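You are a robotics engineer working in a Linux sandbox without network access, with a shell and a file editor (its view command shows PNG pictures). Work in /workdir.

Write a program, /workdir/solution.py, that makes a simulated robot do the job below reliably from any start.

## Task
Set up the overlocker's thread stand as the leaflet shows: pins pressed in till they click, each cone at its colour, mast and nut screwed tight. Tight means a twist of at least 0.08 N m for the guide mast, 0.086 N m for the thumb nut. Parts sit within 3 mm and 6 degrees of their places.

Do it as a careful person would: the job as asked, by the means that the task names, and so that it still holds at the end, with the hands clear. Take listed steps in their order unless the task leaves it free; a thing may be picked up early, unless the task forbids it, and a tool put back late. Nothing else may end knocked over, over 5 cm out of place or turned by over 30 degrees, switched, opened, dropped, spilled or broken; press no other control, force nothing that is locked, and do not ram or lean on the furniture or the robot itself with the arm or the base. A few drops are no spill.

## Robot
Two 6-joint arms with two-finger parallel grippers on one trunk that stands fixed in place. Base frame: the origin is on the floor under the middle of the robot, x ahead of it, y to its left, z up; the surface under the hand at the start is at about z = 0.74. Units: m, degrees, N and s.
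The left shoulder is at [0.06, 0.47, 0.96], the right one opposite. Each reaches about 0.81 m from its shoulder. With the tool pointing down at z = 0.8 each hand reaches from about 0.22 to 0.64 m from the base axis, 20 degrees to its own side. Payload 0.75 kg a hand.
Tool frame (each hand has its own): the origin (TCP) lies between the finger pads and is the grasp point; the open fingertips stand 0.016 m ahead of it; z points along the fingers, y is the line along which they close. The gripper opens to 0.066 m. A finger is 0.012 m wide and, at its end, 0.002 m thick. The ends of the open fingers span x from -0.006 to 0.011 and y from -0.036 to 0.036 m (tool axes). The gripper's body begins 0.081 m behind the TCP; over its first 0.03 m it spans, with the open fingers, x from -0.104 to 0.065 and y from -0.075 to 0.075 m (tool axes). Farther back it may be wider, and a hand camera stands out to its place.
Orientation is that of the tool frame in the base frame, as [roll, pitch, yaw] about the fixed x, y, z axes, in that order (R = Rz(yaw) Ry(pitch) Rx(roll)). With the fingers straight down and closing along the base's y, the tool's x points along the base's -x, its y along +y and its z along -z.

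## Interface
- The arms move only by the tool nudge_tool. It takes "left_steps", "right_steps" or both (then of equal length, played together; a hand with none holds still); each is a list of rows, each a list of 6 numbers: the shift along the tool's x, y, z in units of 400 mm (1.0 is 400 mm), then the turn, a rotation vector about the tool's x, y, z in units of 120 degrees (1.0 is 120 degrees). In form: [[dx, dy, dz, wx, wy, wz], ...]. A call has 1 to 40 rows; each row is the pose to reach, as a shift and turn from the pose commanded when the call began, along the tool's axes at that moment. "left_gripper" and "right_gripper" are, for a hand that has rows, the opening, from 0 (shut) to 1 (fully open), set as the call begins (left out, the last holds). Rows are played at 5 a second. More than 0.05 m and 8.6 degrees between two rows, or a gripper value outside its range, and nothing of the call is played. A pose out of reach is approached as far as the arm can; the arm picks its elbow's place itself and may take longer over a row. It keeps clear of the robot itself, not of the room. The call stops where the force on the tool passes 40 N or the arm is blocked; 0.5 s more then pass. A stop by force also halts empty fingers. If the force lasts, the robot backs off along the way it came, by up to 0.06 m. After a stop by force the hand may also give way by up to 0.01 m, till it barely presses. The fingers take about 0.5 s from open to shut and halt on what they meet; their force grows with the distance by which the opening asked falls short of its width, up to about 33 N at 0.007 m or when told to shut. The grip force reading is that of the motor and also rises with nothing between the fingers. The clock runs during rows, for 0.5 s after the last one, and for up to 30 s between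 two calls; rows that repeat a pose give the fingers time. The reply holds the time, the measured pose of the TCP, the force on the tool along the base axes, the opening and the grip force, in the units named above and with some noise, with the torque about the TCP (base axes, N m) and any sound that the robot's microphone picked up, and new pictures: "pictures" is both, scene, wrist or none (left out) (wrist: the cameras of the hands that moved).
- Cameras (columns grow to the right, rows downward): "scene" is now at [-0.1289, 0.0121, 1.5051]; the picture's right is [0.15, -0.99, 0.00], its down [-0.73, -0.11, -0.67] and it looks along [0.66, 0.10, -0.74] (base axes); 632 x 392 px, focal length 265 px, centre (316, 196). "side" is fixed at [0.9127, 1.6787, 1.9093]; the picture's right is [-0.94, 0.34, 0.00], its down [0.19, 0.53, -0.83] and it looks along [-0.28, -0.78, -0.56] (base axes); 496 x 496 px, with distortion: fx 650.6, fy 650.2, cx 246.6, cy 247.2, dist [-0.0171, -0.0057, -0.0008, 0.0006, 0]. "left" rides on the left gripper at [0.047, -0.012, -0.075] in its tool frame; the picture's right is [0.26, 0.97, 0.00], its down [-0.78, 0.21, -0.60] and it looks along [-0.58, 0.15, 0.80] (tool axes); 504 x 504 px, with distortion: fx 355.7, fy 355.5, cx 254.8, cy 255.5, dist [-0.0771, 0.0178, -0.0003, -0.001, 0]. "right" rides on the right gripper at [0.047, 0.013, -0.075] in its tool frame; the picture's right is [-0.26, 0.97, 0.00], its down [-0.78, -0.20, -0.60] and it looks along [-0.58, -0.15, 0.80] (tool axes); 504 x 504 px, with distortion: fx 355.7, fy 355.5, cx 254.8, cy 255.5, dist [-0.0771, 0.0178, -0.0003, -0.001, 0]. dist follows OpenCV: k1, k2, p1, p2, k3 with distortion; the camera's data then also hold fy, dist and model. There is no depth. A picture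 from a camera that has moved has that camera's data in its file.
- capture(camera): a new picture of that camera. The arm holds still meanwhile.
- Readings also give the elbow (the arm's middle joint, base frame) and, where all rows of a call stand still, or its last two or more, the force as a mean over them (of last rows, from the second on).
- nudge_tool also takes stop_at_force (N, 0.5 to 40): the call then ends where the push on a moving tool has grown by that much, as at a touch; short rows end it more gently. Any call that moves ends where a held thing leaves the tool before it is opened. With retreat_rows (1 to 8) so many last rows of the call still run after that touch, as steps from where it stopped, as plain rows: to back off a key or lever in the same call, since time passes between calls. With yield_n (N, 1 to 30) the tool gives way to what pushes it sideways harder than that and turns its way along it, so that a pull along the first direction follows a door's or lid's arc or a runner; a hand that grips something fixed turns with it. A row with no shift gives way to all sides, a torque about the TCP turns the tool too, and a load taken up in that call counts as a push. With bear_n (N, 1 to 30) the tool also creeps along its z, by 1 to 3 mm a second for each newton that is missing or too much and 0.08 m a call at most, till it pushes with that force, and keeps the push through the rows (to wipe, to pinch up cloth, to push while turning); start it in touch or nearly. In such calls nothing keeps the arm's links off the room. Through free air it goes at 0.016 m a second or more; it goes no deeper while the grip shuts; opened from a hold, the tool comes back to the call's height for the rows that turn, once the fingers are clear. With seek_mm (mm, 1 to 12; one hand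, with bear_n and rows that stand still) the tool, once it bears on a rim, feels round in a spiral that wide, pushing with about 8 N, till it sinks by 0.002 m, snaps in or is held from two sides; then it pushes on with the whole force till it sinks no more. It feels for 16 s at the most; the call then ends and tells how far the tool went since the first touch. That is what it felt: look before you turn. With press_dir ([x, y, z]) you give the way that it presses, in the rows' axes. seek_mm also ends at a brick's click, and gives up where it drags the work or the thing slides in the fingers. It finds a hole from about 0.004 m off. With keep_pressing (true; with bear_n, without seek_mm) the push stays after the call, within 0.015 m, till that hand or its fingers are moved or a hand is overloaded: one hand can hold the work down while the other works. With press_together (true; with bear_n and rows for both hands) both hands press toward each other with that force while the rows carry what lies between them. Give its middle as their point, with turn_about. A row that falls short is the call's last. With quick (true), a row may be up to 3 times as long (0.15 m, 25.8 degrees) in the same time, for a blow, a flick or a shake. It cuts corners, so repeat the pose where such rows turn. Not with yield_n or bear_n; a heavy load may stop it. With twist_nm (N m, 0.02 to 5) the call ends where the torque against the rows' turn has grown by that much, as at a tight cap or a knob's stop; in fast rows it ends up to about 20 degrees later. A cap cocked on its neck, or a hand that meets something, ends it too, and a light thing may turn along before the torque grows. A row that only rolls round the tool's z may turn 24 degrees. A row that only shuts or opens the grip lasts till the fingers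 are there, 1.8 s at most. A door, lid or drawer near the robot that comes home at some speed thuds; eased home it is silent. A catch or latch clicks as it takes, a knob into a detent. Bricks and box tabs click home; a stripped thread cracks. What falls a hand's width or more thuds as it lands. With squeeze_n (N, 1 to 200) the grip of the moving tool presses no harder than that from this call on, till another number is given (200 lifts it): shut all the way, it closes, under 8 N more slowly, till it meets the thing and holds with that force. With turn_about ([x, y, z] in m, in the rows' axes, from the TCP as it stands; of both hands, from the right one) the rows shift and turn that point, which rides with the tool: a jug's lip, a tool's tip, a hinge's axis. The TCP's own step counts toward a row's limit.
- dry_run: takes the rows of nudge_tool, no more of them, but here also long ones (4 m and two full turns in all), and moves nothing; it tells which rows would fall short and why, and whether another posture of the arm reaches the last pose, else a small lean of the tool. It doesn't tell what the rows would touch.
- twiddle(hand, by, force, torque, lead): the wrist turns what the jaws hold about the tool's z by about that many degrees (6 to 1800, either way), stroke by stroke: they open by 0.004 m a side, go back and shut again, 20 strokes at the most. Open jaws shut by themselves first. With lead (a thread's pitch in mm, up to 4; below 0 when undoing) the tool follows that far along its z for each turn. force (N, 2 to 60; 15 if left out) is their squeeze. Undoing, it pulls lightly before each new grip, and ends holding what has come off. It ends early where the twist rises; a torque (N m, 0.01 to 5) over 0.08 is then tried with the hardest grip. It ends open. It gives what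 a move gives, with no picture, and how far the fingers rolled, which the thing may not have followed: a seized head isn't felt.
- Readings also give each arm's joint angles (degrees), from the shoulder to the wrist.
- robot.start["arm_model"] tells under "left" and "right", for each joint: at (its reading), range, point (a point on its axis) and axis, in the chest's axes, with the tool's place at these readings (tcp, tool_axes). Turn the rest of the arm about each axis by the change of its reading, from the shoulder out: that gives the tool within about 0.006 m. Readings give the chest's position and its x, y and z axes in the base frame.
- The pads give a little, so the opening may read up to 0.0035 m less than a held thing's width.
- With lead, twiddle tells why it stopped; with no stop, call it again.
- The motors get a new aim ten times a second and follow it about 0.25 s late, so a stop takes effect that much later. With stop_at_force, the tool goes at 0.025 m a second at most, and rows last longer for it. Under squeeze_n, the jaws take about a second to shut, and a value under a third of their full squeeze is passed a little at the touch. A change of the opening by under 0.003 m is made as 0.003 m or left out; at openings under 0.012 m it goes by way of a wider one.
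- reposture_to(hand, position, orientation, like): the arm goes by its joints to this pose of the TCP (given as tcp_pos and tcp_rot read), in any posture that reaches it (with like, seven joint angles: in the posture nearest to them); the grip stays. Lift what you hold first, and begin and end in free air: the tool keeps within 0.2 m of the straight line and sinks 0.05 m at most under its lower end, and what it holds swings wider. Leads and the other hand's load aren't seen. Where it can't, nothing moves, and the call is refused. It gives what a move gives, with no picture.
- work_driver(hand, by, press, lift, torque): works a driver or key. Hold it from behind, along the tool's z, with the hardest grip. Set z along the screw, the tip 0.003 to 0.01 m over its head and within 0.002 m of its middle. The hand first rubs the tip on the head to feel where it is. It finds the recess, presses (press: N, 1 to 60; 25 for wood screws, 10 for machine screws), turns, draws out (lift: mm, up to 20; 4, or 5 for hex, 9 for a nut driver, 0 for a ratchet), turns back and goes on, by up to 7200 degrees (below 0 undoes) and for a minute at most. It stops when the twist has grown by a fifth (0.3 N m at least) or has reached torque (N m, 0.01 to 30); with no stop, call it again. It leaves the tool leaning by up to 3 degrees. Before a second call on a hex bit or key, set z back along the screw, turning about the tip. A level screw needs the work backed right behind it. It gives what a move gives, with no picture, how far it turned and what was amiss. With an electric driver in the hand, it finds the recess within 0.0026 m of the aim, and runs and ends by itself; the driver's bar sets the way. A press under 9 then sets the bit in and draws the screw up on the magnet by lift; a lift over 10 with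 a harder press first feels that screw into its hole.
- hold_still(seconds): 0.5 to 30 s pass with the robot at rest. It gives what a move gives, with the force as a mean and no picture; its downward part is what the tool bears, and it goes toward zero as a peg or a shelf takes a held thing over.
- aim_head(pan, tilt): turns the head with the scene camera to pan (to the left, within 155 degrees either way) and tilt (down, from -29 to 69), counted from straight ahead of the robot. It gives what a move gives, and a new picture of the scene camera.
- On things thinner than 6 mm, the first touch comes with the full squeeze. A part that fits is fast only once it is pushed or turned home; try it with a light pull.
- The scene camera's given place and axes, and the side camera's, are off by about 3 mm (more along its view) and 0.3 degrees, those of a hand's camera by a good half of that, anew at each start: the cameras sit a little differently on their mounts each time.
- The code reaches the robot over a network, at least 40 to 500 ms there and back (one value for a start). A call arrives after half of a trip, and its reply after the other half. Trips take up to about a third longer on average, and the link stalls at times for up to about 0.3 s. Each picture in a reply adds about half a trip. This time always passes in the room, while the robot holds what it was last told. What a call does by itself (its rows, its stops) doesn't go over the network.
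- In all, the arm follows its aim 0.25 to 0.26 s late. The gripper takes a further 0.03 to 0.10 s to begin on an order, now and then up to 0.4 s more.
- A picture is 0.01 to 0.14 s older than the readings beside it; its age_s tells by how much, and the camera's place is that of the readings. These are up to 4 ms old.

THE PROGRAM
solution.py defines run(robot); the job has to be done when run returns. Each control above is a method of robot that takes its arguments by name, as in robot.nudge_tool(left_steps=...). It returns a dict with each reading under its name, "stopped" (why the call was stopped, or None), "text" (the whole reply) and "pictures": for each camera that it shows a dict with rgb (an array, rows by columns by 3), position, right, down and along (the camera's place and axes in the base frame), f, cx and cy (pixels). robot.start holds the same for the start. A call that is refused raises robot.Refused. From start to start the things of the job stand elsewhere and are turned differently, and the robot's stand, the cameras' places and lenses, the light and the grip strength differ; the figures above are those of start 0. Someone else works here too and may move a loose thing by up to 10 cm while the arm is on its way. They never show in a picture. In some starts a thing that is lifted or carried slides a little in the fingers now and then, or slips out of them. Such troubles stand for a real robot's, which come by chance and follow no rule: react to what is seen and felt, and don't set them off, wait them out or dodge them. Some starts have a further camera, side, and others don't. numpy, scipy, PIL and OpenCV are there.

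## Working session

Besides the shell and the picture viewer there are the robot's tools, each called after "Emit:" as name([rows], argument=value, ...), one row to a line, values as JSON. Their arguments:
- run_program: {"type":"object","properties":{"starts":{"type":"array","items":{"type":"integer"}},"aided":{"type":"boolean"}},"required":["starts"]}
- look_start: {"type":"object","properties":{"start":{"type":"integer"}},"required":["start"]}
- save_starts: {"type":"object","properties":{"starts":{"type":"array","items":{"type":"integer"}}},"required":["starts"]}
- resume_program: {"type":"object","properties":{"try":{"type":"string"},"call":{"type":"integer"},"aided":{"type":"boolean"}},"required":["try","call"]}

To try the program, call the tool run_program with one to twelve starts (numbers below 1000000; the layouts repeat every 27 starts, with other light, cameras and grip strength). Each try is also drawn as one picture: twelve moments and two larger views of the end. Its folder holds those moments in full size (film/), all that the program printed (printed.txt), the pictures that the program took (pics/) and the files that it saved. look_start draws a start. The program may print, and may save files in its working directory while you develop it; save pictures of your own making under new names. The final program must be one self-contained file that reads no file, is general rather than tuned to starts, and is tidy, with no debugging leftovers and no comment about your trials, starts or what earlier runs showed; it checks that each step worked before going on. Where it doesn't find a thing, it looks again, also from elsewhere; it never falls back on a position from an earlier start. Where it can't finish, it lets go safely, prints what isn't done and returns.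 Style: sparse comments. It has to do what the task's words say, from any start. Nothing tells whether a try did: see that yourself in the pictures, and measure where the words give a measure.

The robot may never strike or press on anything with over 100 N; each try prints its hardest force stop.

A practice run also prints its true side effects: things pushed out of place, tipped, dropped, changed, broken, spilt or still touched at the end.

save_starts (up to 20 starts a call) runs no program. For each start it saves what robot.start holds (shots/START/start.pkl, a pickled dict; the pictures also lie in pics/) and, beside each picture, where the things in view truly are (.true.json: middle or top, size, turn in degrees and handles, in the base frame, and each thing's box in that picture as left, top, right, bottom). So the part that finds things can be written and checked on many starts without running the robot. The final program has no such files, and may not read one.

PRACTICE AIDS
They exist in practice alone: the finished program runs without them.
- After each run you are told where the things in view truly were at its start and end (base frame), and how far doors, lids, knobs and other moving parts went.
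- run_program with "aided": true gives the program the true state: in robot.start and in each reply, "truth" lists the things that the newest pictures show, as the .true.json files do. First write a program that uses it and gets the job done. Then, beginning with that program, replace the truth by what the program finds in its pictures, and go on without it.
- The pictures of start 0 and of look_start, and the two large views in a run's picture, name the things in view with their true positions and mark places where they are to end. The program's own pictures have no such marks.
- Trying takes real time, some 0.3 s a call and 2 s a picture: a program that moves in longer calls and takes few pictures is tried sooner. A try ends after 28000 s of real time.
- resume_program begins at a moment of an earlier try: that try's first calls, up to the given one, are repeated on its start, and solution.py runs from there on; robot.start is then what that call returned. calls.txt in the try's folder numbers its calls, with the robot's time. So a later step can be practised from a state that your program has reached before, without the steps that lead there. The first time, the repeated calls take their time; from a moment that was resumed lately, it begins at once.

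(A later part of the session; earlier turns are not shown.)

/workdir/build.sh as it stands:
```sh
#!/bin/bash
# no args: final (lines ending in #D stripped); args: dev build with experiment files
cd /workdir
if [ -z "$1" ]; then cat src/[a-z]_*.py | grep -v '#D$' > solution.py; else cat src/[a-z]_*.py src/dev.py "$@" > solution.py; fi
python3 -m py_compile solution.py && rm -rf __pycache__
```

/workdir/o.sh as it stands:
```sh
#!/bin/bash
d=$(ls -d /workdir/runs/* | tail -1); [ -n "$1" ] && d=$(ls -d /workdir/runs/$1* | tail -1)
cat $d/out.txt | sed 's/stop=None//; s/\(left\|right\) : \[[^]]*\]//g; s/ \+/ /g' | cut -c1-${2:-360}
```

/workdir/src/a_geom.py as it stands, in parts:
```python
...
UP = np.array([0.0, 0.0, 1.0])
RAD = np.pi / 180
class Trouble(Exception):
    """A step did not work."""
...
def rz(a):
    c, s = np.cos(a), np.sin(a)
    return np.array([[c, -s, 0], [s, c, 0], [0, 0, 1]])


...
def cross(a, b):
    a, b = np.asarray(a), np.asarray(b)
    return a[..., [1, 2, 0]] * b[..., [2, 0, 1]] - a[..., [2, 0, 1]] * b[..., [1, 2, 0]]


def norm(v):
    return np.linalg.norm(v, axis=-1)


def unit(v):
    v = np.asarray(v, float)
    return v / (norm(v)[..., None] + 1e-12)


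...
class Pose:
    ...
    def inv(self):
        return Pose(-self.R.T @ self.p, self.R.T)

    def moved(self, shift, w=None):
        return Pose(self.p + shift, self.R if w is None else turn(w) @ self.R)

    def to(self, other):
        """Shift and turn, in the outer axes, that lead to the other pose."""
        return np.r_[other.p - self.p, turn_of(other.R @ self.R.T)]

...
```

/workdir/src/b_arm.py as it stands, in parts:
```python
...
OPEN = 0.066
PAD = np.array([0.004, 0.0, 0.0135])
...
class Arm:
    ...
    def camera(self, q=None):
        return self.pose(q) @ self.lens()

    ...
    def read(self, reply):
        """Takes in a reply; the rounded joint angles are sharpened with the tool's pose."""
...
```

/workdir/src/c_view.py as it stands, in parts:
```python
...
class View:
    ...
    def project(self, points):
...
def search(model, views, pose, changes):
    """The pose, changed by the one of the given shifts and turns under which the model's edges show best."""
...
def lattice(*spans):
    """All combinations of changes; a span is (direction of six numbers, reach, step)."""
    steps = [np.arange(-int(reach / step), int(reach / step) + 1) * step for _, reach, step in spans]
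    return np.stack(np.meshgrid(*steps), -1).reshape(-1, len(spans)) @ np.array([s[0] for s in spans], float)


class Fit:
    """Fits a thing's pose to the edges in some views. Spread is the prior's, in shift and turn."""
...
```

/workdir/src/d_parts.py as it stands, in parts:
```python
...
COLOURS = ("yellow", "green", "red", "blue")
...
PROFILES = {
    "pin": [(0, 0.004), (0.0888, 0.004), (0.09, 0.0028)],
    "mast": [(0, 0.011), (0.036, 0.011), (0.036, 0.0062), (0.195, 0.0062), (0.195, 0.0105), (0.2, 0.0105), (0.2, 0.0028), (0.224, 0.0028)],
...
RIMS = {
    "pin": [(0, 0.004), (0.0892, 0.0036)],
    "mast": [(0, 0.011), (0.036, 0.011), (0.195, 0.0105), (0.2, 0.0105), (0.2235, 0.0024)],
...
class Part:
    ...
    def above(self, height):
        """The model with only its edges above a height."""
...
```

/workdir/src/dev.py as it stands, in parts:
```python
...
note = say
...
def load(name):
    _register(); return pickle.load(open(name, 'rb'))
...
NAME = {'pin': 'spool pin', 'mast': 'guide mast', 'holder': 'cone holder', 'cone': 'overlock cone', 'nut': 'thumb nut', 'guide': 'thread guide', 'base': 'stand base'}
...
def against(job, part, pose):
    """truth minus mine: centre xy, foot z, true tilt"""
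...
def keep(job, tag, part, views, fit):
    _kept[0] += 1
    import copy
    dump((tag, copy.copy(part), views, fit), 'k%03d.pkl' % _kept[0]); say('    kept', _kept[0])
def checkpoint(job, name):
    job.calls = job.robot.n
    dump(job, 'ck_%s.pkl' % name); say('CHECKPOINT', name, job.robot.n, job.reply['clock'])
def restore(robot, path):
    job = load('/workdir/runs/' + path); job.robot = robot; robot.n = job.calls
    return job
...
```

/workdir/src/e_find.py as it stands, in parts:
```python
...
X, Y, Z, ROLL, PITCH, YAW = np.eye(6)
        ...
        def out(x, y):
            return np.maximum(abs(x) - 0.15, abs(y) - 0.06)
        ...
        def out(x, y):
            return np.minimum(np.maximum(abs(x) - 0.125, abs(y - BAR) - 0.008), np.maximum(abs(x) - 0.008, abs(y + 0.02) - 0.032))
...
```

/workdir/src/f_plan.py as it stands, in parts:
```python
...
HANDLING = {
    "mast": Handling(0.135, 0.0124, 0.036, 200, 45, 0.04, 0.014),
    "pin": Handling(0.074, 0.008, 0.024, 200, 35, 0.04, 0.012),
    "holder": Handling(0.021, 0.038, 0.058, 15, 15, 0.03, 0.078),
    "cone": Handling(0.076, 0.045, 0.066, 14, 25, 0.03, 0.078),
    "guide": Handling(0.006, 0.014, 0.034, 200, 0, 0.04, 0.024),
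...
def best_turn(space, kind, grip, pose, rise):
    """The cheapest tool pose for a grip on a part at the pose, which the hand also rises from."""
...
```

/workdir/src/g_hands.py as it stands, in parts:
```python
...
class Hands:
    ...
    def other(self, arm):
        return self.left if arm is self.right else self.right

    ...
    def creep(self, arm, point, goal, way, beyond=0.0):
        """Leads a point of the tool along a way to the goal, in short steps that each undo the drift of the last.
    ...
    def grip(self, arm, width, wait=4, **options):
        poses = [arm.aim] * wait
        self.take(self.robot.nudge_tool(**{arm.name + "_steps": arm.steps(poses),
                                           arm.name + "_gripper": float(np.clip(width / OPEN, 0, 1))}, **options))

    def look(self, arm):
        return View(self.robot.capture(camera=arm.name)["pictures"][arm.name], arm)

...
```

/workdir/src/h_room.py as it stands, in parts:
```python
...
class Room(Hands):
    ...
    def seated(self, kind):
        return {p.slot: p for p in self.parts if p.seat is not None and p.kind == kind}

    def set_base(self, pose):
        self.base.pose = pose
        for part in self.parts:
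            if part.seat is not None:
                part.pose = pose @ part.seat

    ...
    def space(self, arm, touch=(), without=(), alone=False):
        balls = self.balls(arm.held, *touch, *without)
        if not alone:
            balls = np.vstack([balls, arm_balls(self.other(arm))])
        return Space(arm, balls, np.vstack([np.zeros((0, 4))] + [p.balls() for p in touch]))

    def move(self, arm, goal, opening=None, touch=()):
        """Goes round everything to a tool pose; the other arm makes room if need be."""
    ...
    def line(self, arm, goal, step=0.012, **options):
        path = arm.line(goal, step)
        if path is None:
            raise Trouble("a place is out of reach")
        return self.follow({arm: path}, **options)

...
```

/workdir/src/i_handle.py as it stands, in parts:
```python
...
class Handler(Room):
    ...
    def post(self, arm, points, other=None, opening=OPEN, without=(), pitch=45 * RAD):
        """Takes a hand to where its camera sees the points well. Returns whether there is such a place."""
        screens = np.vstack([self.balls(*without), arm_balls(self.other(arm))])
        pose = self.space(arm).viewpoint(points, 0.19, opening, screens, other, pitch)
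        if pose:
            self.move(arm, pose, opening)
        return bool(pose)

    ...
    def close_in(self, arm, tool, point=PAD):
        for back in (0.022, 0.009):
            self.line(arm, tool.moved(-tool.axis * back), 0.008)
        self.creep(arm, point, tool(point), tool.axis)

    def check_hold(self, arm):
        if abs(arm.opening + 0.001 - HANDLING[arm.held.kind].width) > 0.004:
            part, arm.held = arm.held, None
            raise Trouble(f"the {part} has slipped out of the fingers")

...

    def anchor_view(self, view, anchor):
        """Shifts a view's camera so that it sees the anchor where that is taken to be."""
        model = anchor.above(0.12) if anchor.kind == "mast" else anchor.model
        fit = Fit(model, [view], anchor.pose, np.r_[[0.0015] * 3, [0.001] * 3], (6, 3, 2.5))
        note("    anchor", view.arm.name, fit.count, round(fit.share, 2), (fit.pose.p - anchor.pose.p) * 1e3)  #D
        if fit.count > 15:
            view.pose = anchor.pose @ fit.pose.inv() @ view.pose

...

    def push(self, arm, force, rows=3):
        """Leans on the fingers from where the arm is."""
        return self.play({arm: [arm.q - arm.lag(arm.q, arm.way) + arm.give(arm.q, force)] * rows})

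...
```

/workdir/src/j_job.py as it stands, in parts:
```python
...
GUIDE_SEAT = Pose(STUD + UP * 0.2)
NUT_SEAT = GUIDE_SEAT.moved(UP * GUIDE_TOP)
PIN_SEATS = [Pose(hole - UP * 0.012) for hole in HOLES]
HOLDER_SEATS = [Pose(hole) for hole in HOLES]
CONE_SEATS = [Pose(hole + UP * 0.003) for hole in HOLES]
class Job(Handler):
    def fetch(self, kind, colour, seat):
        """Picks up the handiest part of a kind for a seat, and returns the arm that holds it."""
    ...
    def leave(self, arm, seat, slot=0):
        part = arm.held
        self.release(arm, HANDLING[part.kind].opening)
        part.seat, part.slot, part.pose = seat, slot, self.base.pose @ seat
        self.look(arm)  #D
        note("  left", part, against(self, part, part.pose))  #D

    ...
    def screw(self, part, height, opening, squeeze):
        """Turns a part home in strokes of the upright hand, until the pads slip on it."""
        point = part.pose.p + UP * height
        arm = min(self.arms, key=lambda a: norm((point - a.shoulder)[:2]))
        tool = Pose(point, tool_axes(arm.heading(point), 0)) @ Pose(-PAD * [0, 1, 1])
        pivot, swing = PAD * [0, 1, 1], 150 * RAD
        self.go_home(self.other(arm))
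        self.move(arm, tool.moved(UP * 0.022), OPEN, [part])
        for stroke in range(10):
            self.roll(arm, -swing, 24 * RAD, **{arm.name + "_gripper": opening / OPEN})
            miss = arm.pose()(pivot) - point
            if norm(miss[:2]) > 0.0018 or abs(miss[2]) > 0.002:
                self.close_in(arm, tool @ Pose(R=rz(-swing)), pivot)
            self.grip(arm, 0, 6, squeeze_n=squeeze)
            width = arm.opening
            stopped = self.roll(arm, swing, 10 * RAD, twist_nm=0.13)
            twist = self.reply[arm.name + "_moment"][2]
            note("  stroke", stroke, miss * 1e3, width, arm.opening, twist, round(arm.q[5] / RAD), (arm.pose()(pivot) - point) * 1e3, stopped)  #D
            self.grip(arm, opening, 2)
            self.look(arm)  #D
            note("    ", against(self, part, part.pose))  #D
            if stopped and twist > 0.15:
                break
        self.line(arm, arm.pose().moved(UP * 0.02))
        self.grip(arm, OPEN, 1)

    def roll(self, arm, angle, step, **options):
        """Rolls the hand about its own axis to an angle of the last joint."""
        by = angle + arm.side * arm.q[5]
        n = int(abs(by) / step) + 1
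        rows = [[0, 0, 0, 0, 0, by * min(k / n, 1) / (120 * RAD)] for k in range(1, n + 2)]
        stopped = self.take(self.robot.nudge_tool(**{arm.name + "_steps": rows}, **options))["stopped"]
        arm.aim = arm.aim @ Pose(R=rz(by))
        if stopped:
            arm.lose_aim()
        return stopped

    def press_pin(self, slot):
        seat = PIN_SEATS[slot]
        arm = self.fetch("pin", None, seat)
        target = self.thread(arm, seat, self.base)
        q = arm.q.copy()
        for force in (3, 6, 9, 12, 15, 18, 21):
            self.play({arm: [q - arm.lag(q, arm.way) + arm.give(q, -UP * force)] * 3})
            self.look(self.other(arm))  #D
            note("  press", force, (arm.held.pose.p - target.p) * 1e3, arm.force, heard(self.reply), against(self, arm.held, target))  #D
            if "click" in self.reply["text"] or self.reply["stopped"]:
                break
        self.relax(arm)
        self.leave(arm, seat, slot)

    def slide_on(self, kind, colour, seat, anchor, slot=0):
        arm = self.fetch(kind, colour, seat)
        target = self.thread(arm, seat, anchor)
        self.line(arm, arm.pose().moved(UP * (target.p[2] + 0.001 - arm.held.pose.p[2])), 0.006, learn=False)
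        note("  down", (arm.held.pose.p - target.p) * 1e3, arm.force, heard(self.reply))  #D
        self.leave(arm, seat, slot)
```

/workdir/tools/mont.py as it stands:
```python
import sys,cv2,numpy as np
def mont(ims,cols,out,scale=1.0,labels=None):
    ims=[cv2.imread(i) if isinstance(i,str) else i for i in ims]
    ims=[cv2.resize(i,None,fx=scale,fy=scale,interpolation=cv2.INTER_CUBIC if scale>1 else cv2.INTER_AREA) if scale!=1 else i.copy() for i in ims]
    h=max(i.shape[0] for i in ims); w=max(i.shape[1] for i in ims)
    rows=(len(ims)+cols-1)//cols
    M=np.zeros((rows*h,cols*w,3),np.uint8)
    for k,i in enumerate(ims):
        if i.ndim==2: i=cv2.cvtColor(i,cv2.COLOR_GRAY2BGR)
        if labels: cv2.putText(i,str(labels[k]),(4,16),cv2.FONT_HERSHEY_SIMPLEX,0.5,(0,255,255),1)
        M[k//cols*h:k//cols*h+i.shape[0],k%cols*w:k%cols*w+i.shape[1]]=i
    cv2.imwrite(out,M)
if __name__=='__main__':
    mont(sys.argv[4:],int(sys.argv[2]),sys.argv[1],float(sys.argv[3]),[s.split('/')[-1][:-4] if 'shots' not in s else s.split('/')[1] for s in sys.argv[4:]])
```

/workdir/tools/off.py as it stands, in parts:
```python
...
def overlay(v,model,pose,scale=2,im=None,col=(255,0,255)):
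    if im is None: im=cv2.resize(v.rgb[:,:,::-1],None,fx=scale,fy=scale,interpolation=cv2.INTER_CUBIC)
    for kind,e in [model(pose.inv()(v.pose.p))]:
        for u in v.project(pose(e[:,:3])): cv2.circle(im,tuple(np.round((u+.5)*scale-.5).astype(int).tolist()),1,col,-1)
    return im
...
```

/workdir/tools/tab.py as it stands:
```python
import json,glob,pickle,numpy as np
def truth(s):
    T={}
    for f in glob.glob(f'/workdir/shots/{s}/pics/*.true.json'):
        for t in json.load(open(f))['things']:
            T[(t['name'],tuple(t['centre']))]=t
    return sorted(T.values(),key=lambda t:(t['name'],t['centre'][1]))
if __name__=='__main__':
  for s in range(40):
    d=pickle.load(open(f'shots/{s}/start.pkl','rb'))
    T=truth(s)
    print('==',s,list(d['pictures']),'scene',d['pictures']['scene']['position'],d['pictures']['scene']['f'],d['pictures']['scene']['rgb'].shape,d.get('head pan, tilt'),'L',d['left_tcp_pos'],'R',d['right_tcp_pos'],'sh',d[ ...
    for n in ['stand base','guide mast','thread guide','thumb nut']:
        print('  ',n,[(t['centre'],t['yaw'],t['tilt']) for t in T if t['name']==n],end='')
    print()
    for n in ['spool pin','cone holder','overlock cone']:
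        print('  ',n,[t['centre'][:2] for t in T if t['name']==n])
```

```bash
cd /workdir && ./o.sh 027 230 | grep -v "anchor\|kept" | sed 's/np.float64//g; s/array//g' | awk '/creep/{c=c" "$0; sub(/ *creep/,"",c); next} {if(c!=""){print "C" c; c=""}; print}' | cut -c1-330
```

```text
fetch mast None [(1.3)] 55.9
pick mast left tilt 35 (151, (0.73), ([ 0.57, -1.21, 0.2 ]), 'T:-1.4,1.4,z-0.5,tilt0/0.2')
C [-2.72 6.44 -7.36] -10.0 [-2.25 4.74 -6.13] -8.0 [-0.97 3.6 -4.83] -6.0 [ 0.79 1.57 -3.88] -4.1 [-0.28 -0.18 -3.88] -1.9 [-0.66 -0.63 -4.23] -1.1 [-1. -0.47 -3.75] -1.2 [-1.39 -0.09 -3.36] 0.8 [ 0.11 -0.33 0.18] 2.8
 gripped 0.0122 23.0 [-0.42 0.09 -0.23]
 held 148 0.7 [ 0.3 -0.05 0.08] [-0.01 0.35 -0.01] T:-0.2,-0.2,z-0.0,tilt1/0.5
 held 148 0.69 [-0.25 -0.07 -0.06] [-0.07 0.01 0. ] T:-0.2,-1.0,z-0.6,tilt0/0.3
C [-1.27 0.01 -8.62] -8.6 [ 0.13 0.02 -6.91] -6.6 [ 0.04 0.88 -5.45] -4.9 [-0.17 1.09 -3.52] -3.4 [-0.01 0.48 -1.35] -1.5 [ 0.34 -0.13 0.66] 0.5 [0.16 0.02 2.42] 2.5 [ 0.79 -0.59 4.5 ] 4.4
 try 0 [-0.79 0.59 -4.5 ] [ 1.9 -1.5 3.4]
 left mast T:0.0,0.5,z4.0,tilt0/0.0
CHECKPOINT stood 65 115.3
C [ 0.41 -0.74 -8.73] -8.7 [ 0.15 -0.53 -6.63] -6.7 [-0.47 0.21 -5.92] -4.6 [-0.17 0.23 -2.9 ] -3.9 [-0.63 0.6 -1.64] -1.9 [-0.27 0.58 1.24] 0.0
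 stroke 0 [-0.52 -0.36 22.37] 0.0209 0.0209 0.05 -150 [ 0.11 -0.01 -2.37] None
 T:0.0,0.5,z3.0,tilt0/0.0
C [-0.51 1.25 -8.47] -8.5 [-0.58 1.36 -7.73] -6.5 [ 0.33 0.79 -3.28] -5.7 [ 0.57 0.36 -0.2 ] -1.3
 stroke 1 [-0.77 -0.01 -4.51] 0.0212 0.0212 0.07 -150 [-0.34 0.31 -0.85] None
 T:0.0,0.5,z3.0,tilt0/0.0
C [ 0.17 0.62 -10.48] -10.5 [ 0.2 0.52 -10.48] -8.5 [ 0.05 -0.06 -8.05] -8.5 [-0.06 -0.24 -7.31] -6.0 [-0.71 -0.4 -5.91] -5.3 [-0.52 -0.51 -4.26] -3.9 [-0.27 -0.75 -2.6 ] -2.3 [-0.07 -0.07 -2.3 ] -0.3 [-0.3 0.2 -2.34] 1.7 [0.59 0.95 1.13] 3.7
 stroke 2 [-0.83 0.93 -3.06] 0.0209 0.0209 0.06 -149 [ 0.01 0.11 -2.05] None
 T:0.0,0.5,z2.0,tilt0/0.0
C [ -0.08 0.78 -10.47] -10.5 [-0.14 0.78 -8.56] -8.5 [ 0.02 -0.34 -5.63] -6.6 [-0.44 -0.34 -5.68] -3.6 [-0.61 -0.06 -4.58] -3.7 [ 0.01 -0.92 -1.65] -2.6 [-0.32 -0.15 -1.76] -0.6 [0.32 0.04 0.35] 1.4
 stroke 3 [-2.48 -0.11 -1.7 ] 0.0209 0.0209 0.04 -149 [-0.89 0.24 -0.9 ] None
 T:0.0,0.5,z1.0,tilt0/0.0
C [ -1.11 -0.8 -10.6 ] -10.6 [-0.34 -0.94 -7.52] -8.6 [ 0.16 -0.39 -6.35] -5.5 [ 0.23 -0.1 -3.96] -4.3 [-0.17 0.3 -3.85] -2.0 [ 0.77 -0.64 0.22] -1.9
 HEARD 129 stopped in row 27 (left hand): the torque grew by the amount asked; the commanded pose is now the measured one
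 stroke 4 [-1.5 1.29 -0.29] 0.0209 0.0209 -0.18 -105 [-1.13 0.2 -0.45] stopped in row 27 (left hand): the torque grew by the amount asked; the commanded pose is now the measured one
 T:0.0,0.5,z0.0,tilt0/0.0
C [ -0.17 0.55 -13.58] -13.6 [ 0.07 0.23 -12.59] -11.6 [ 0.4 -0.02 -9.79] -10.6 [ 0.26 0.2 -8.74] -7.8 [-0.19 0.53 -5.77] -6.7 [-0.34 0.56 -5.31] -3.8 [-0.04 0.42 -2.94] -3.3 [ 0.29 0.4 -0.06] -1.3
 HEARD 143 stopped in row 3 (left hand): the torque grew by the amount asked; the commanded pose is now the measured one
 stroke 5 [-1.97 0.45 -1.51] 0.0209 0.0212 -0.19 140 [-0.43 -0.27 -2.22] stopped in row 3 (left hand): the torque grew by the amount asked; the commanded pose is now the measured one
 T:0.0,0.5,z0.0,tilt0/0.0
C [ 0. -0.12 -10.95] -11.0 [ 0.59 -0.68 -8.31] -9.0 [ 0.01 -0.96 -8.08] -6.3 [-0.42 -0.55 -7.89] -6.1 [-0.29 0.33 -6.85] -5.9 [-0.09 0.53 -6.78] -4.8 [-0.43 1.16 -4.5 ] -4.8 [-0.08 0.71 -2.2 ] -2.5 [-0.64 -0.83 0.88] -0.5
 HEARD 158 stopped in row 3 (left hand): the torque grew by the amount asked; the commanded pose is now the measured one
 stroke 6 [-0.58 -0.45 -2.23] 0.0209 0.0212 -0.21 140 [-0.4 0.05 -1.28] stopped in row 3 (left hand): the torque grew by the amount asked; the commanded pose is now the measured one
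 T:0.0,0.5,z0.0,tilt0/0.0
 HEARD 163 stopped in row 3 (left hand): the torque grew by the amount asked; the commanded pose is now the measured one
 stroke 7 [-0.58 0.14 -1.23] 0.0212 0.0212 -0.13 139 [-0.5 -0.03 -1.34] stopped in row 3 (left hand): the torque grew by the amount asked; the commanded pose is now the measured one
 T:0.0,0.5,z0.0,tilt0/0.0
 HEARD 168 stopped in row 3 (left hand): the torque grew by the amount asked; the commanded pose is now the measured one
 stroke 8 [-0.56 -0.08 -1.35] 0.0212 0.0212 -0.15 140 [-0.38 -0.59 -1.23] stopped in row 3 (left hand): the torque grew by the amount asked; the commanded pose is now the measured one
 T:0.0,0.5,z0.0,tilt0/0.0
 HEARD 173 stopped in row 3 (left hand): the torque grew by the amount asked; the commanded pose is now the measured one
 stroke 9 [-0.41 -0.63 -1.24] 0.0212 0.0212 -0.19 140 [-0.23 -1.02 -1.48] stopped in row 3 (left hand): the torque grew by the amount asked; the commanded pose is now the measured one
 T:0.0,0.5,z0.0,tilt0/0.0
CHECKPOINT mast 177 308.9
fetch pin None [(1.0), (1.0), (1.0), (1.0)] 308.9
pick pin left tilt 15 (46, (0.63), ([ 1.16, -1.09, 0.28]), 'T:-2.0,1.3,z-0.5,tilt0/0.5')
C [ 3. 0.74 -8.05] -8.5 [ 2.96 0.73 -6. ] -6.5 [ 2.01 0.35 -4.26] -4.6 [ 0.84 0.08 -2.06] -2.6 [-0.26 -0.51 0.38] -0.6
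 gripped 0.0067 22.9 [ 1.91 0.58 -0.28]
 held 77 0.86 [ 1.12 -1.1 1.9 ] [0. 0.47 0. ] T:-0.3,-0.7,z-1.2,tilt0/0.3
 held 74 0.83 [-0.5 -0.02 -0.15] [-0.01 0.05 0. ] T:-0.3,0.0,z-1.7,tilt0/0.4
C [-0.54 1.19 -8.68] -8.7 [ 0.79 -0.16 -6.2 ] -6.7 [ 1.2 -0.54 -3.63] -4.2 [ 0.67 -0.37 -1.28] -1.6 [ 0.54 -0.1 -0.01] 0.4 [ 0.28 -0.33 2.33] 2.4 [-1.15 0.81 3.65] 4.3
 try 0 [ 1.15 -0.81 -3.65] [-1.9 0.8 7.5]
 press 3 [ 0.54 -0.75 6.2 ] [1.4 1.4 5. ] T:-0.8,-1.5,z5.0,tilt1/0.0
 press 6 [-0.97 -0.61 4.17] [-3.2 3.1 10.5] T:-0.8,-1.5,z3.0,tilt1/0.0
 press 9 [-0.91 0.03 3.18] [ 1.8 0.1 13.9] T:-0.8,-1.5,z2.0,tilt1/0.0
 HEARD 209 heard: snap
 press 12 [-3.43 1.44 -1.08] [ 4.5 -2.4 15. ] heard: snap T:-1.8,-0.5,z-2.0,tilt2/0.0
 press 15 [-4.58 2.32 -2.87] [ 5.3 -1.5 16.7] T:-2.8,-0.5,z-2.0,tilt3/0.0
 press 18 [-6.72 3.97 -6.81] [ 3.1 -0.3 14.3] T:-2.8,0.5,z-2.0,tilt4/0.0
 press 21 [ -9.78 6.54 -11.42] [ 2.1 -0.2 12.5] T:-3.8,0.5,z-2.0,tilt4/0.0
 left pin T:-1.8,-0.5,z-2.0,tilt1/0.0
CHECKPOINT pin0 220 371.2
fetch pin None [(1.1), (1.2), (1.2)] 371.2
pick pin left tilt 25 (59, (0.81), ([ 0.7 , -0.46, 0.48]), 'T:-2.5,1.5,z-0.4,tilt0/0.3')
C [ 5.59 -1.63 -7.32] -9.1 [ 3.18 -0.9 -6.27] -7.1 [ 2.45 -0.98 -4.88] -5.1 [ 1.22 -0.37 -3.17] -3.5 [ 0.71 -0.26 -1.61] -1.4 [ 0.25 -0.43 0.61] 0.6
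 gripped 0.0067 23.3 [ 0.62 0.41 -0.38]
 held 77 0.88 [ 0.09 -0.63 1.83] [0.22 0.03 0. ] T:0.3,0.1,z-1.6,tilt1/1.0
 held 78 0.89 [-0.24 -0.35 -0.06] [-0.03 0.09 0. ] T:0.1,-0.2,z-1.9,tilt0/0.3
C [-3.88 1.21 -9.88] -9.9 [-1.9 0.55 -7.07] -7.9 [-1.09 -0.17 -5.41] -5.1 [-0.04 -0.2 -4.15] -3.4 [-0.09 -0.15 -2.34] -2.2 [-0.11 -0.09 -0.58] -0.2 [-0.14 0.35 1.52] 1.8 [-0.06 0.31 2.8 ] 3.8 [-0.43 0.84 3.19] 5.3 [-0.24 0.88 4.18] 6.5
 try 0 [ 0.24 -0.88 -4.18] [-1.6 3.5 6. ]
 press 3 [ 0.06 -0.65 6.34] [-2.7 1.1 5.7] T:-0.3,-0.5,z5.0,tilt0/0.0
 press 6 [-0.6 0.2 3.77] [-2.9 1.2 9.3] T:-0.3,-0.5,z3.0,tilt0/0.0
 HEARD 254 heard: snap
 press 9 [-0.95 1.88 0.19] [-3.3 2.8 9.5] heard: snap T:-0.3,0.5,z-1.0,tilt1/0.0
 press 12 [-0.91 2.31 -0.86] [-2.8 2. 13.2] T:-0.3,0.5,z-2.0,tilt1/0.0
 press 15 [-1.86 2.64 -4.03] [-2.2 1.3 13.6] T:-1.3,0.5,z-2.0,tilt2/0.0
 press 18 [-1.69 3.47 -6.43] [ 4.3 -3.6 15.2] T:-1.3,1.5,z-2.0,tilt2/0.0
 press 21 [ -2.66 4.65 -11.28] [-0.1 -1.5 14.2] T:-1.3,1.5,z-2.0,tilt3/0.0
 left pin T:-1.3,0.5,z-2.0,tilt2/0.0
CHECKPOINT pin1 267 442.3
fetch pin None [(0.9), (1.0)] 442.3
pick pin left tilt 25 (62, (0.85), ([ 1.27, -0.89, 0.37]), 'T:-2.5,0.9,z-0.9,tilt0/0.2')
C [ 4.64 -0.55 -6.98] -8.2 [ 2.51 -1.13 -6.69] -6.2 [ 2.08 -1.28 -4.63] -5.2 [ 1.25 -0.86 -2.51] -3.2 [ 0.49 -0.24 -0.91] -1.2 [-0.19 0.42 0.37] 0.1
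 gripped 0.0067 22.7 [ 0.86 -0.87 -0.33]
 held 77 0.88 [ 0.01 -0.27 0.23] [-0.06 -0.01 -0. ] T:-0.1,-0.1,z-2.1,tilt2/1.8
 held 76 0.86 [ 0.06 0.12 -0.19] [-0.09 -0.17 -0. ] T:0.2,-0.8,z-1.7,tilt1/1.4
C [ -7.13 2.52 -11.68] -11.7 [-3.45 0.47 -8.25] -9.7 [-1.83 -0.24 -6.2 ] -6.2 [-1.55 0.25 -5.17] -4.2 [ 0.18 0.75 -3.93] -3.2 [ 0.85 0.21 -2.47] -1.9 [ 0.55 -0.04 1.22] 0.1 [0.71 0.07 2.35] 2.1 [-0.51 0.59 3.34] 4.0
 try 0 [ 0.51 -0.59 -3.34] [-1.7 0.1 4.5]
 press 3 [ 2.08 -0.2 5.56] [-3.8 2.1 6.2] T:0.2,-0.6,z4.0,tilt1/0.0
 press 6 [2.86 0.8 4.04] [-1.1 -1.4 10.3] T:0.2,-0.6,z3.0,tilt1/0.0
 HEARD 302 heard: snap
 press 9 [ 1.93 1.68 -0.42] [-0.9 -1.6 11.8] heard: snap T:0.2,-0.6,z-2.0,tilt0/0.0
 press 12 [ 1.71 1.67 -0.42] [-2.4 2.5 16.1] T:0.2,-0.6,z-2.0,tilt0/0.0
 press 15 [ 0.73 3.32 -2.71] [-3.8 3.6 18.4] T:-0.8,0.4,z-2.0,tilt1/0.0
 press 18 [ -4.67 7.81 -14.33] [-2.8 0.9 13.8] T:-1.8,1.4,z-2.0,tilt4/0.0
 press 21 [ -6.7 9.41 -18.55] [-2.7 -0.2 12.4] T:-1.8,1.4,z-2.0,tilt4/0.0
 left pin T:-0.8,0.4,z-2.0,tilt1/0.0
CHECKPOINT pin2 315 524.7
fetch pin None [(0.6)] 524.7
pick pin left tilt 25 (56, (0.78), ([-0.54, -0.37, 0.36]), 'T:-2.1,0.3,z-0.4,tilt0/0.3')
C [ 2.28 1.94 -8.46] -8.9 [ 2.06 0.89 -6.36] -6.9 [ 1.26 1.04 -4.54] -4.7 [ 1.1 1.13 -2.7 ] -2.8 [-0.15 0.99 -2.04] -1.1 [-0.62 0.61 -0.15] 0.9
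 gripped 0.0067 23.0 [1.28 0.36 0.32]
 held 63 0.74 [ 0.24 -2.2 1.2 ] [-0.96 0.2 -0. ] T:0.1,-0.0,z-1.5,tilt1/1.2
 held 62 0.71 [0.13 0.15 0.08] [-0.1 -0.14 -0. ] T:0.6,-0.1,z-1.3,tilt1/0.9
C [-2.65 -1.96 -6.32] -6.3 [-0.5 -2.05 -2.58] -4.3 [-0.56 -1.26 -1.23] -2.3 [-1.25 0.38 -1.12] -0.3 [-1.66 1.47 -0.94] 1.7 [-1.81 2.91 0.35] 3.7 [-1.68 2.68 2.71] 5.7 [-1.76 2.85 3.72] 7.3
 try 0 [ 1.76 -2.85 -3.72] [1.3 0.1 6.6]
 press 3 [ 1.38 -2.12 4.33] [-4.5 10.2 7.5] T:-0.2,-1.6,z3.0,tilt2/0.0
 press 6 [ 1.82 -2.27 3.63] [-1.1 2.3 13.4] T:-0.2,-2.6,z2.0,tilt2/0.0
 HEARD 348 heard: snap
 press 9 [ 1.39 -1.1 -1.31] [ 0.1 -0.4 15.5] heard: snap T:-0.2,-1.6,z-2.0,tilt2/0.0
 press 12 [ 1.32 -0.82 -1.55] [ 0.7 -1.2 20. ] T:-0.2,-1.6,z-2.0,tilt2/0.0
 press 15 [ -1.95 4.46 -13.5 ] [-0.3 2.2 16.4] T:-1.2,0.4,z-2.0,tilt2/0.0
 press 18 [ -2.76 6.76 -18.57] [ 3.8 -4.5 17.5] T:-1.2,0.4,z-2.0,tilt3/0.0
 press 21 [ -6.07 12.48 -31.41] [ 5.6 -3.2 14. ] T:-1.2,1.4,z-2.0,tilt3/0.0
 left pin T:-0.2,0.4,z-2.0,tilt2/0.0
CHECKPOINT pin3 361 604.2
```

```bash
cd /workdir
cat > tools/kv.py <<'E'
"""kv.py run k [k..] : kept views with the fitted model, cropped"""
import sys; sys.path.insert(0,'/workdir/tools')
from off import *
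ims=[]; S=int(os.environ.get('S',150)); Z_=int(os.environ.get('Z',3))
for k in sys.argv[2:]:
    tag,part,views,fit=load(glob.glob(f'/workdir/runs/{sys.argv[1]}*/k{int(k):03d}.pkl')[0])
    pose=fit.pose if fit else part.pose
    for v in views:
        c=v.project(pose([0,0,float(os.environ.get('H',0.02))])).round().astype(int); c=np.clip(c,S//2,504-S//2)
        raw=cv2.resize(v.rgb[:,:,::-1],None,fx=Z_,fy=Z_,interpolation=cv2.INTER_CUBIC); im=overlay(v,part.model,pose,Z_,raw.copy())
        for i in ((raw,im) if os.environ.get('RAW') else (im,)):
            ims.append(i[(c[1]-S//2)*Z_:(c[1]+S//2)*Z_,(c[0]-S//2)*Z_:(c[0]+S//2)*Z_][::-1,::-1])
mont(ims,int(os.environ.get('N',4)),'/workdir/v/a.png',1)
E
grep -B1 kept runs/027_start25/out.txt | grep -v "^--" | cut -c1-40 | paste - - | head -12; RAW=1 S=110 H=0.01 python3 tools/kv.py 027 6 9
```

```text
pick mast left tilt 35 (151, np.float64(	    kept 1
  held 148 0.7 [ 0.3  -0.05  0.08] [-0.0	    kept 2
  held 148 0.69 [-0.25 -0.07 -0.06] [-0.	    kept 3
pick pin left tilt 15 (46, np.float64(0.	    kept 4
  held 77 0.86 [ 1.12 -1.1   1.9 ] [0.  	    kept 5
  held 74 0.83 [-0.5  -0.02 -0.15] [-0.0	    kept 6
pick pin left tilt 25 (59, np.float64(0.	    kept 7
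  held 77 0.88 [ 0.09 -0.63  1.83] [0.22	    kept 8
  held 78 0.89 [-0.24 -0.35 -0.06] [-0.0	    kept 9
pick pin left tilt 25 (62, np.float64(0.	    kept 10
  held 77 0.88 [ 0.01 -0.27  0.23] [-0.0	    kept 11
  held 76 0.86 [ 0.06  0.12 -0.19] [-0.0	    kept 12
```

View /workdir/v/a.png

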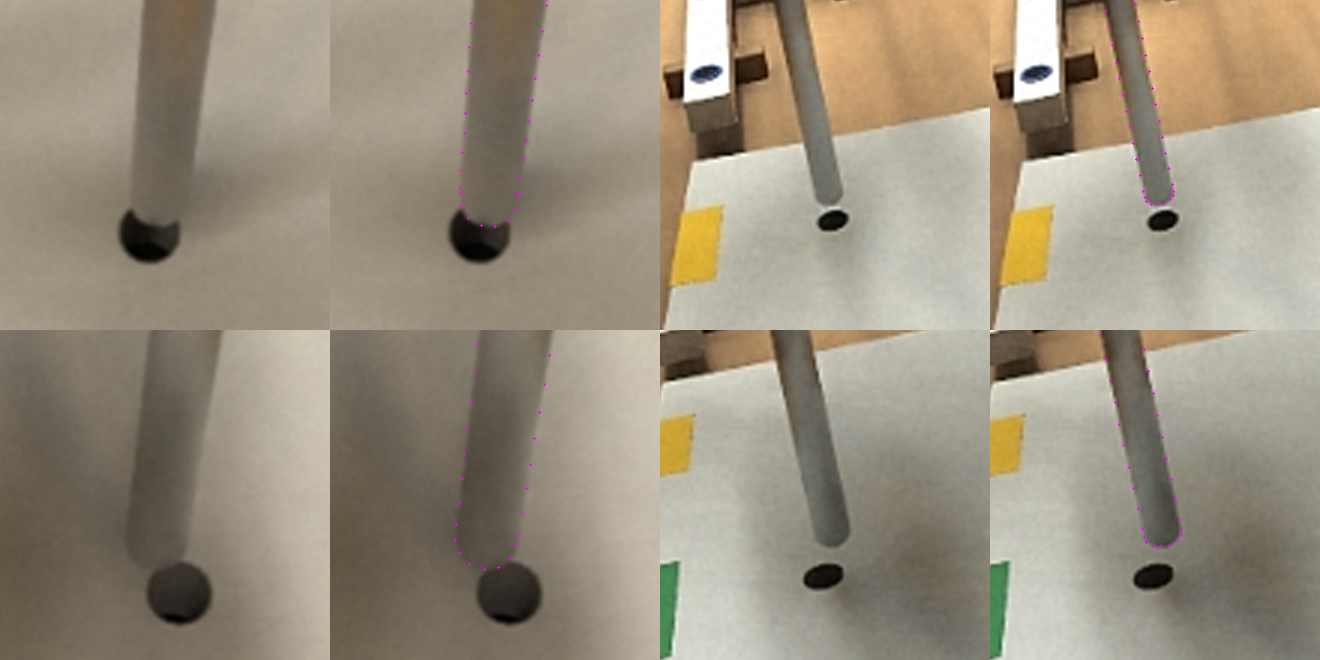

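```bash
cd /workdir && python3 - <<'E'
p='src/d_parts.py'; s=open(p).read()
s=s.replace('''"pin": [(0, 0.004), (0.0888, 0.004), (0.09, 0.0028)],''','''"pin": [(0, 0.0025), (0.0017, 0.004), (0.0888, 0.004), (0.09, 0.0028)],''')
s=s.replace('''"pin": [(0, 0.004), (0.0892, 0.0036)],''','''"pin": [(0.0017, 0.004), (0.0892, 0.0036)],''')
open(p,'w').write(s)
p='src/f_plan.py'; s=open(p).read()
s=s.replace("200, 35, 0.04, 0.012)","200, 35, 0.04, 0.014)").replace("0.03, 0.078),\n    \"cone\"","0.03, 0.076),\n    \"cone\"").replace("0.03, 0.078),","0.03, 0.073),")
open(p,'w').write(s)

p='src/i_handle.py'; s=open(p).read()
a=s.index('    def anchor_view('); b=s.index('    def push(')
s=s[:a]+'''    def look_both(self, arm, watcher, anchor):
        """Views of the working hand and the watching one, each shifted so that it sees the anchor in its known place."""
        views = [self.look(a) for a in (arm, watcher) if a]
        model = anchor.above(0.1) if anchor.kind == "mast" else anchor.model
        for view in views:
            fit = Fit(model, [view], anchor.pose, np.r_[[0.0015] * 3, [0.001] * 3], (6, 3, 2.5))
            note("    anchor", view.arm.name, fit.count, round(fit.share, 2), (fit.pose.p - anchor.pose.p) * 1e3)  #D
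            if fit.count > 15:
                view.pose = anchor.pose @ fit.pose.inv() @ view.pose
        return views

    def measure_hold(self, arm, views):
        """Finds how the held part lies in the fingers: it may have slid, or swung about their closing line."""
        part, tool = arm.held, arm.pose()
        pivot = tool.R[:, 1]
        swing, along = np.r_[cross(pivot, part.pose.p - tool(PAD)), pivot], np.r_[unit(cross(pivot, UP)), 0, 0, 0]
        step = 0.001 / max(HANDLING[part.kind].height, 0.04)
        changes = lattice((swing, 8 * step, step), (along, 0.003, 0.001), (Z, 0.008, 0.002), (np.r_[pivot, 0, 0, 0], 0.002, 0.001))
        fit = Fit(part.model, views, search(part.model, views, part.pose, changes)[0], np.r_[[0.003] * 3, [0.05] * 3], (4, 3, 2.5))
        note("  held", fit.count, round(fit.share, 2), part.pose.to(fit.pose)[:3] * 1e3, part.pose.to(fit.pose)[3:] / RAD, against(self, part, fit.pose))  #D
        keep(self, "held", part, views, fit)  #D
        if fit.share > 0.35:
            part.pose, arm.hold = fit.pose, tool.inv() @ fit.pose
        return fit

    def measure_lean(self, pin, views):
        """A pin has some play in its hole."""
        model, leans = pin.above(0.016), lattice((ROLL, 0.05, 0.008), (PITCH, 0.05, 0.008))
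        upright = Pose(pin.pose.p, self.base.pose.R)
        fit = Fit(model, views, search(model, views, upright, leans)[0], np.r_[[0.0003] * 3, [0.03] * 3], (3, 2.5))
        note("  lean", fit.count, round(fit.share, 2), upright.to(fit.pose)[:3] * 1e3, upright.to(fit.pose)[3:] / RAD, against(self, pin, fit.pose))  #D
        keep(self, "lean", pin, views, fit)  #D
        return fit.pose if fit.count > 12 else upright

    def bring(self, arm, target, height):
        """Carries the held part to a height over the target, and returns the target turned to suit the hand."""
        kind = arm.held.kind
        cost, tool = best_turn(self.space(arm, alone=True), kind, arm.hold.inv(), target, height)
        if cost == np.inf:
            raise Trouble(f"the {arm.held} can't be brought to its place")
        self.move(arm, tool.moved(UP * height))
        self.check_hold(arm)
        return tool @ arm.hold

    def thread(self, arm, seat, anchor, pin=None):
        """Lowers the held part into or over its place, far enough to be guided by it. Returns the seat's pose."""
        part, how = arm.held, HANDLING[arm.held.kind]
        target = self.bring(arm, self.base.pose @ seat, how.drop + 0.022)
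        entry = target.moved(UP * how.drop)
        points = entry.p + np.outer([-0.005, 0.005, 0.015], UP)
        watcher = self.other(arm)
        if not self.post(watcher, points, arm.camera().p, OPEN, [part, anchor, pin, *self.seated("mast").values()][:4 if part.kind in ("guide", "nut") else 3], 30 * RAD):
            watcher = None

        def over(height):
            self.line(arm, entry.moved(UP * height) @ arm.hold.inv(), 0.008)

        def measure():
            views = self.look_both(arm, watcher, anchor)
            self.measure_hold(arm, views)
            if pin:
                entry.p = self.measure_lean(pin, views)(UP * 0.09)

        measure()
        for attempt in range(8):
            over(0.01)
            measure()
            if part.pose.lean < 2.5 * RAD:
                offset = np.r_[self.rng.normal(0, 0.0003 * (attempt // 2), 2), 0]
                depth = self.creep(arm, arm.hold.p, entry.p + offset, -UP, 0.004)
                self.check_hold(arm)
                note("  try", attempt, (part.pose.p - entry.p) * 1e3, arm.force)  #D
                if depth > 0.0027:
                    return target
                self.line(arm, arm.pose().moved(UP * 0.018), 0.008)
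                measure()
            over(0.022)
        raise Trouble(f"the {part} won't go into its place")

'''+s[b:]
open(p,'w').write(s)

p='src/j_job.py'; s=open(p).read()
s=s.replace("UP * 0.012) for hole","UP * 0.014) for hole")
a=s.index('        for stroke in range(10)'); b=s.index('    def roll(')
s=s[:a]+'''        for stroke in range(10):
            self.roll(arm, -swing, 24 * RAD, **{arm.name + "_gripper": opening / OPEN})
            miss = arm.pose()(pivot) - point
            if norm(miss[:2]) > 0.002 or not -0.006 < miss[2] < 0.002:
                self.close_in(arm, tool @ Pose(R=rz(-swing)), pivot)
            self.grip(arm, 0, 6, squeeze_n=squeeze)
            width = arm.opening
            stopped = self.roll(arm, swing, 10 * RAD, twist_nm=0.12)
            q5 = round(arm.q[5] / RAD)  #D
            if stopped:
                self.roll(arm, 8 * RAD - arm.side * arm.q[5], 4 * RAD)
            twist = self.reply[arm.name + "_moment"][2]
            note("  stroke", stroke, miss * 1e3, width, arm.opening, twist, q5, (arm.pose()(pivot) - point) * 1e3, bool(stopped))  #D
            self.grip(arm, opening, 2)
            self.look(arm)  #D
            note("    ", against(self, part, part.pose), [t["yaw"] for t in self.robot.truth if t["name"] in (NAME[part.kind], "thread guide")])  #D
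            if stopped and twist > 0.14:
                break
        self.line(arm, arm.pose().moved(UP * 0.02))
        self.grip(arm, OPEN, 1)

'''+s[b:]
s=s.replace('''if "click" in self.reply["text"]''','''if "snap" in self.reply["text"]''')
a=s.index('    def slide_on(')
s=s[:a]+'''    def slide_on(self, kind, colour, seat, anchor, slot=0):
        arm = self.fetch(kind, colour, seat)
        target = self.thread(arm, seat, anchor, self.seated("pin")[slot] if kind == "holder" else None)
        short = 0.005 if kind == "nut" else 0.001
        self.line(arm, Pose(arm.pose().p + target.p + UP * short - arm.held.pose.p, arm.pose().R), 0.006, learn=False)
        note("  down", (arm.held.pose.p - target.p) * 1e3, arm.force)  #D
        self.leave(arm, seat, slot)


'''
open(p,'w').write(s)
E
cat > tools/j2.py <<'E'
def main(robot):
    J = restore(robot, '027_start25/ck_pin3.pkl')
    for k, p in J.seated('pin').items(): p.seat = PIN_SEATS[k]
    J.set_base(J.base.pose)
    for k in range(4):
        J.slide_on('holder', None, HOLDER_SEATS[k], J.base, k); checkpoint(J, f'holder{k}')
    for k in range(4):
        J.slide_on('cone', COLOURS[k], CONE_SEATS[k], J.base, k); checkpoint(J, f'cone{k}')
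    J.slide_on('guide', None, GUIDE_SEAT, J.seated('mast')[0]); checkpoint(J, 'guide')
    J.slide_on('nut', None, NUT_SEAT, J.seated('guide')[0]); checkpoint(J, 'nut')
    J.screw(J.seated('nut')[0], 0.014, 0.046, 16); checkpoint(J, 'end')
E
cat > oo.sh <<'E'
#!/bin/bash
# oo.sh run [width] : out.txt without creep lines
/workdir/o.sh $1 400 | grep -v "creep\|kept${3:+\|$3}" | sed 's/np.float64//g; s/array//g' | cut -c1-${2:-200}
E
chmod +x oo.sh; ./build.sh tools/j2.py
```

```text
(no output)
```

Emit:
resume_program(try="027_start25", call=361, aided=true)

```text
start 25: the program ran to its end; ended at 858 s after 171 calls; force stops 0; side effects: none; picture: runs/028_start25/film.png
truly, at the start (base frame, m): stand base middle [0.37, 0.131, 0.756], turned -92.0 degrees; cone holder middle [0.216, 0.343, 0.757], turned 134.0 degrees; overlock cone middle [0.471, -0.226, 0.792], turned -124.0 degrees; cone holder middle [0.514, 0.205, 0.757], turned 18.0 degrees; overlock cone middle [0.425, -0.119, 0.792], turned -96.0 degrees; cone holder middle [0.236, 0.143, 0.757], turned 143.0 degrees; overlock cone middle [0.335, -0.295, 0.792], turned -170.0 degrees; cone holder middle [0.251, -0.028, 0.757], turned -85.0 degrees; overlock cone middle [0.55, -0.108, 0.792], turned 133.0 degrees; thread guide middle [0.343, 0.437, 0.758], turned -87.0 degrees; spool pin middle [0.522, 0.546, 0.791], turned -100.0 degrees; spool pin middle [0.515, 0.506, 0.791], turned -100.0 degrees; spool pin middle [0.508, 0.467, 0.791], turned -100.0 degrees; spool pin middle [0.502, 0.427, 0.791], turned -100.0 degrees; guide mast middle [0.494, 0.38, 0.858], turned -100.0 degrees; thumb nut middle [0.252, -0.131, 0.75], turned 57.0 degrees
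truly, at the end (base frame, m): stand base middle [0.37, 0.131, 0.756], turned -92.0 degrees; cone holder middle [0.216, 0.343, 0.757], turned 134.0 degrees; overlock cone middle [0.471, -0.226, 0.792], turned -124.0 degrees; cone holder middle [0.356, 0.167, 0.775], turned 60.0 degrees; overlock cone middle [0.425, -0.119, 0.792], turned -96.0 degrees; cone holder middle [0.353, 0.096, 0.775], turned -177.0 degrees; overlock cone middle [0.335, -0.295, 0.792], turned -170.0 degrees; cone holder middle [0.357, 0.238, 0.775], turned -106.0 degrees; overlock cone middle [0.55, -0.108, 0.792], turned 133.0 degrees; thread guide middle [0.343, 0.437, 0.758], turned -87.0 degrees; spool pin middle [0.356, 0.167, 0.789], turned 179.0 degrees; spool pin middle [0.354, 0.096, 0.789], turned -109.0 degrees; spool pin middle [0.357, 0.239, 0.789], turned -136.0 degrees; spool pin middle [0.351, 0.023, 0.789], turned 170.0 degrees; guide mast middle [0.412, 0.13, 0.87], turned 134.0 degrees; thumb nut middle [0.252, -0.131, 0.75], turned 57.0 degrees
EXC
```

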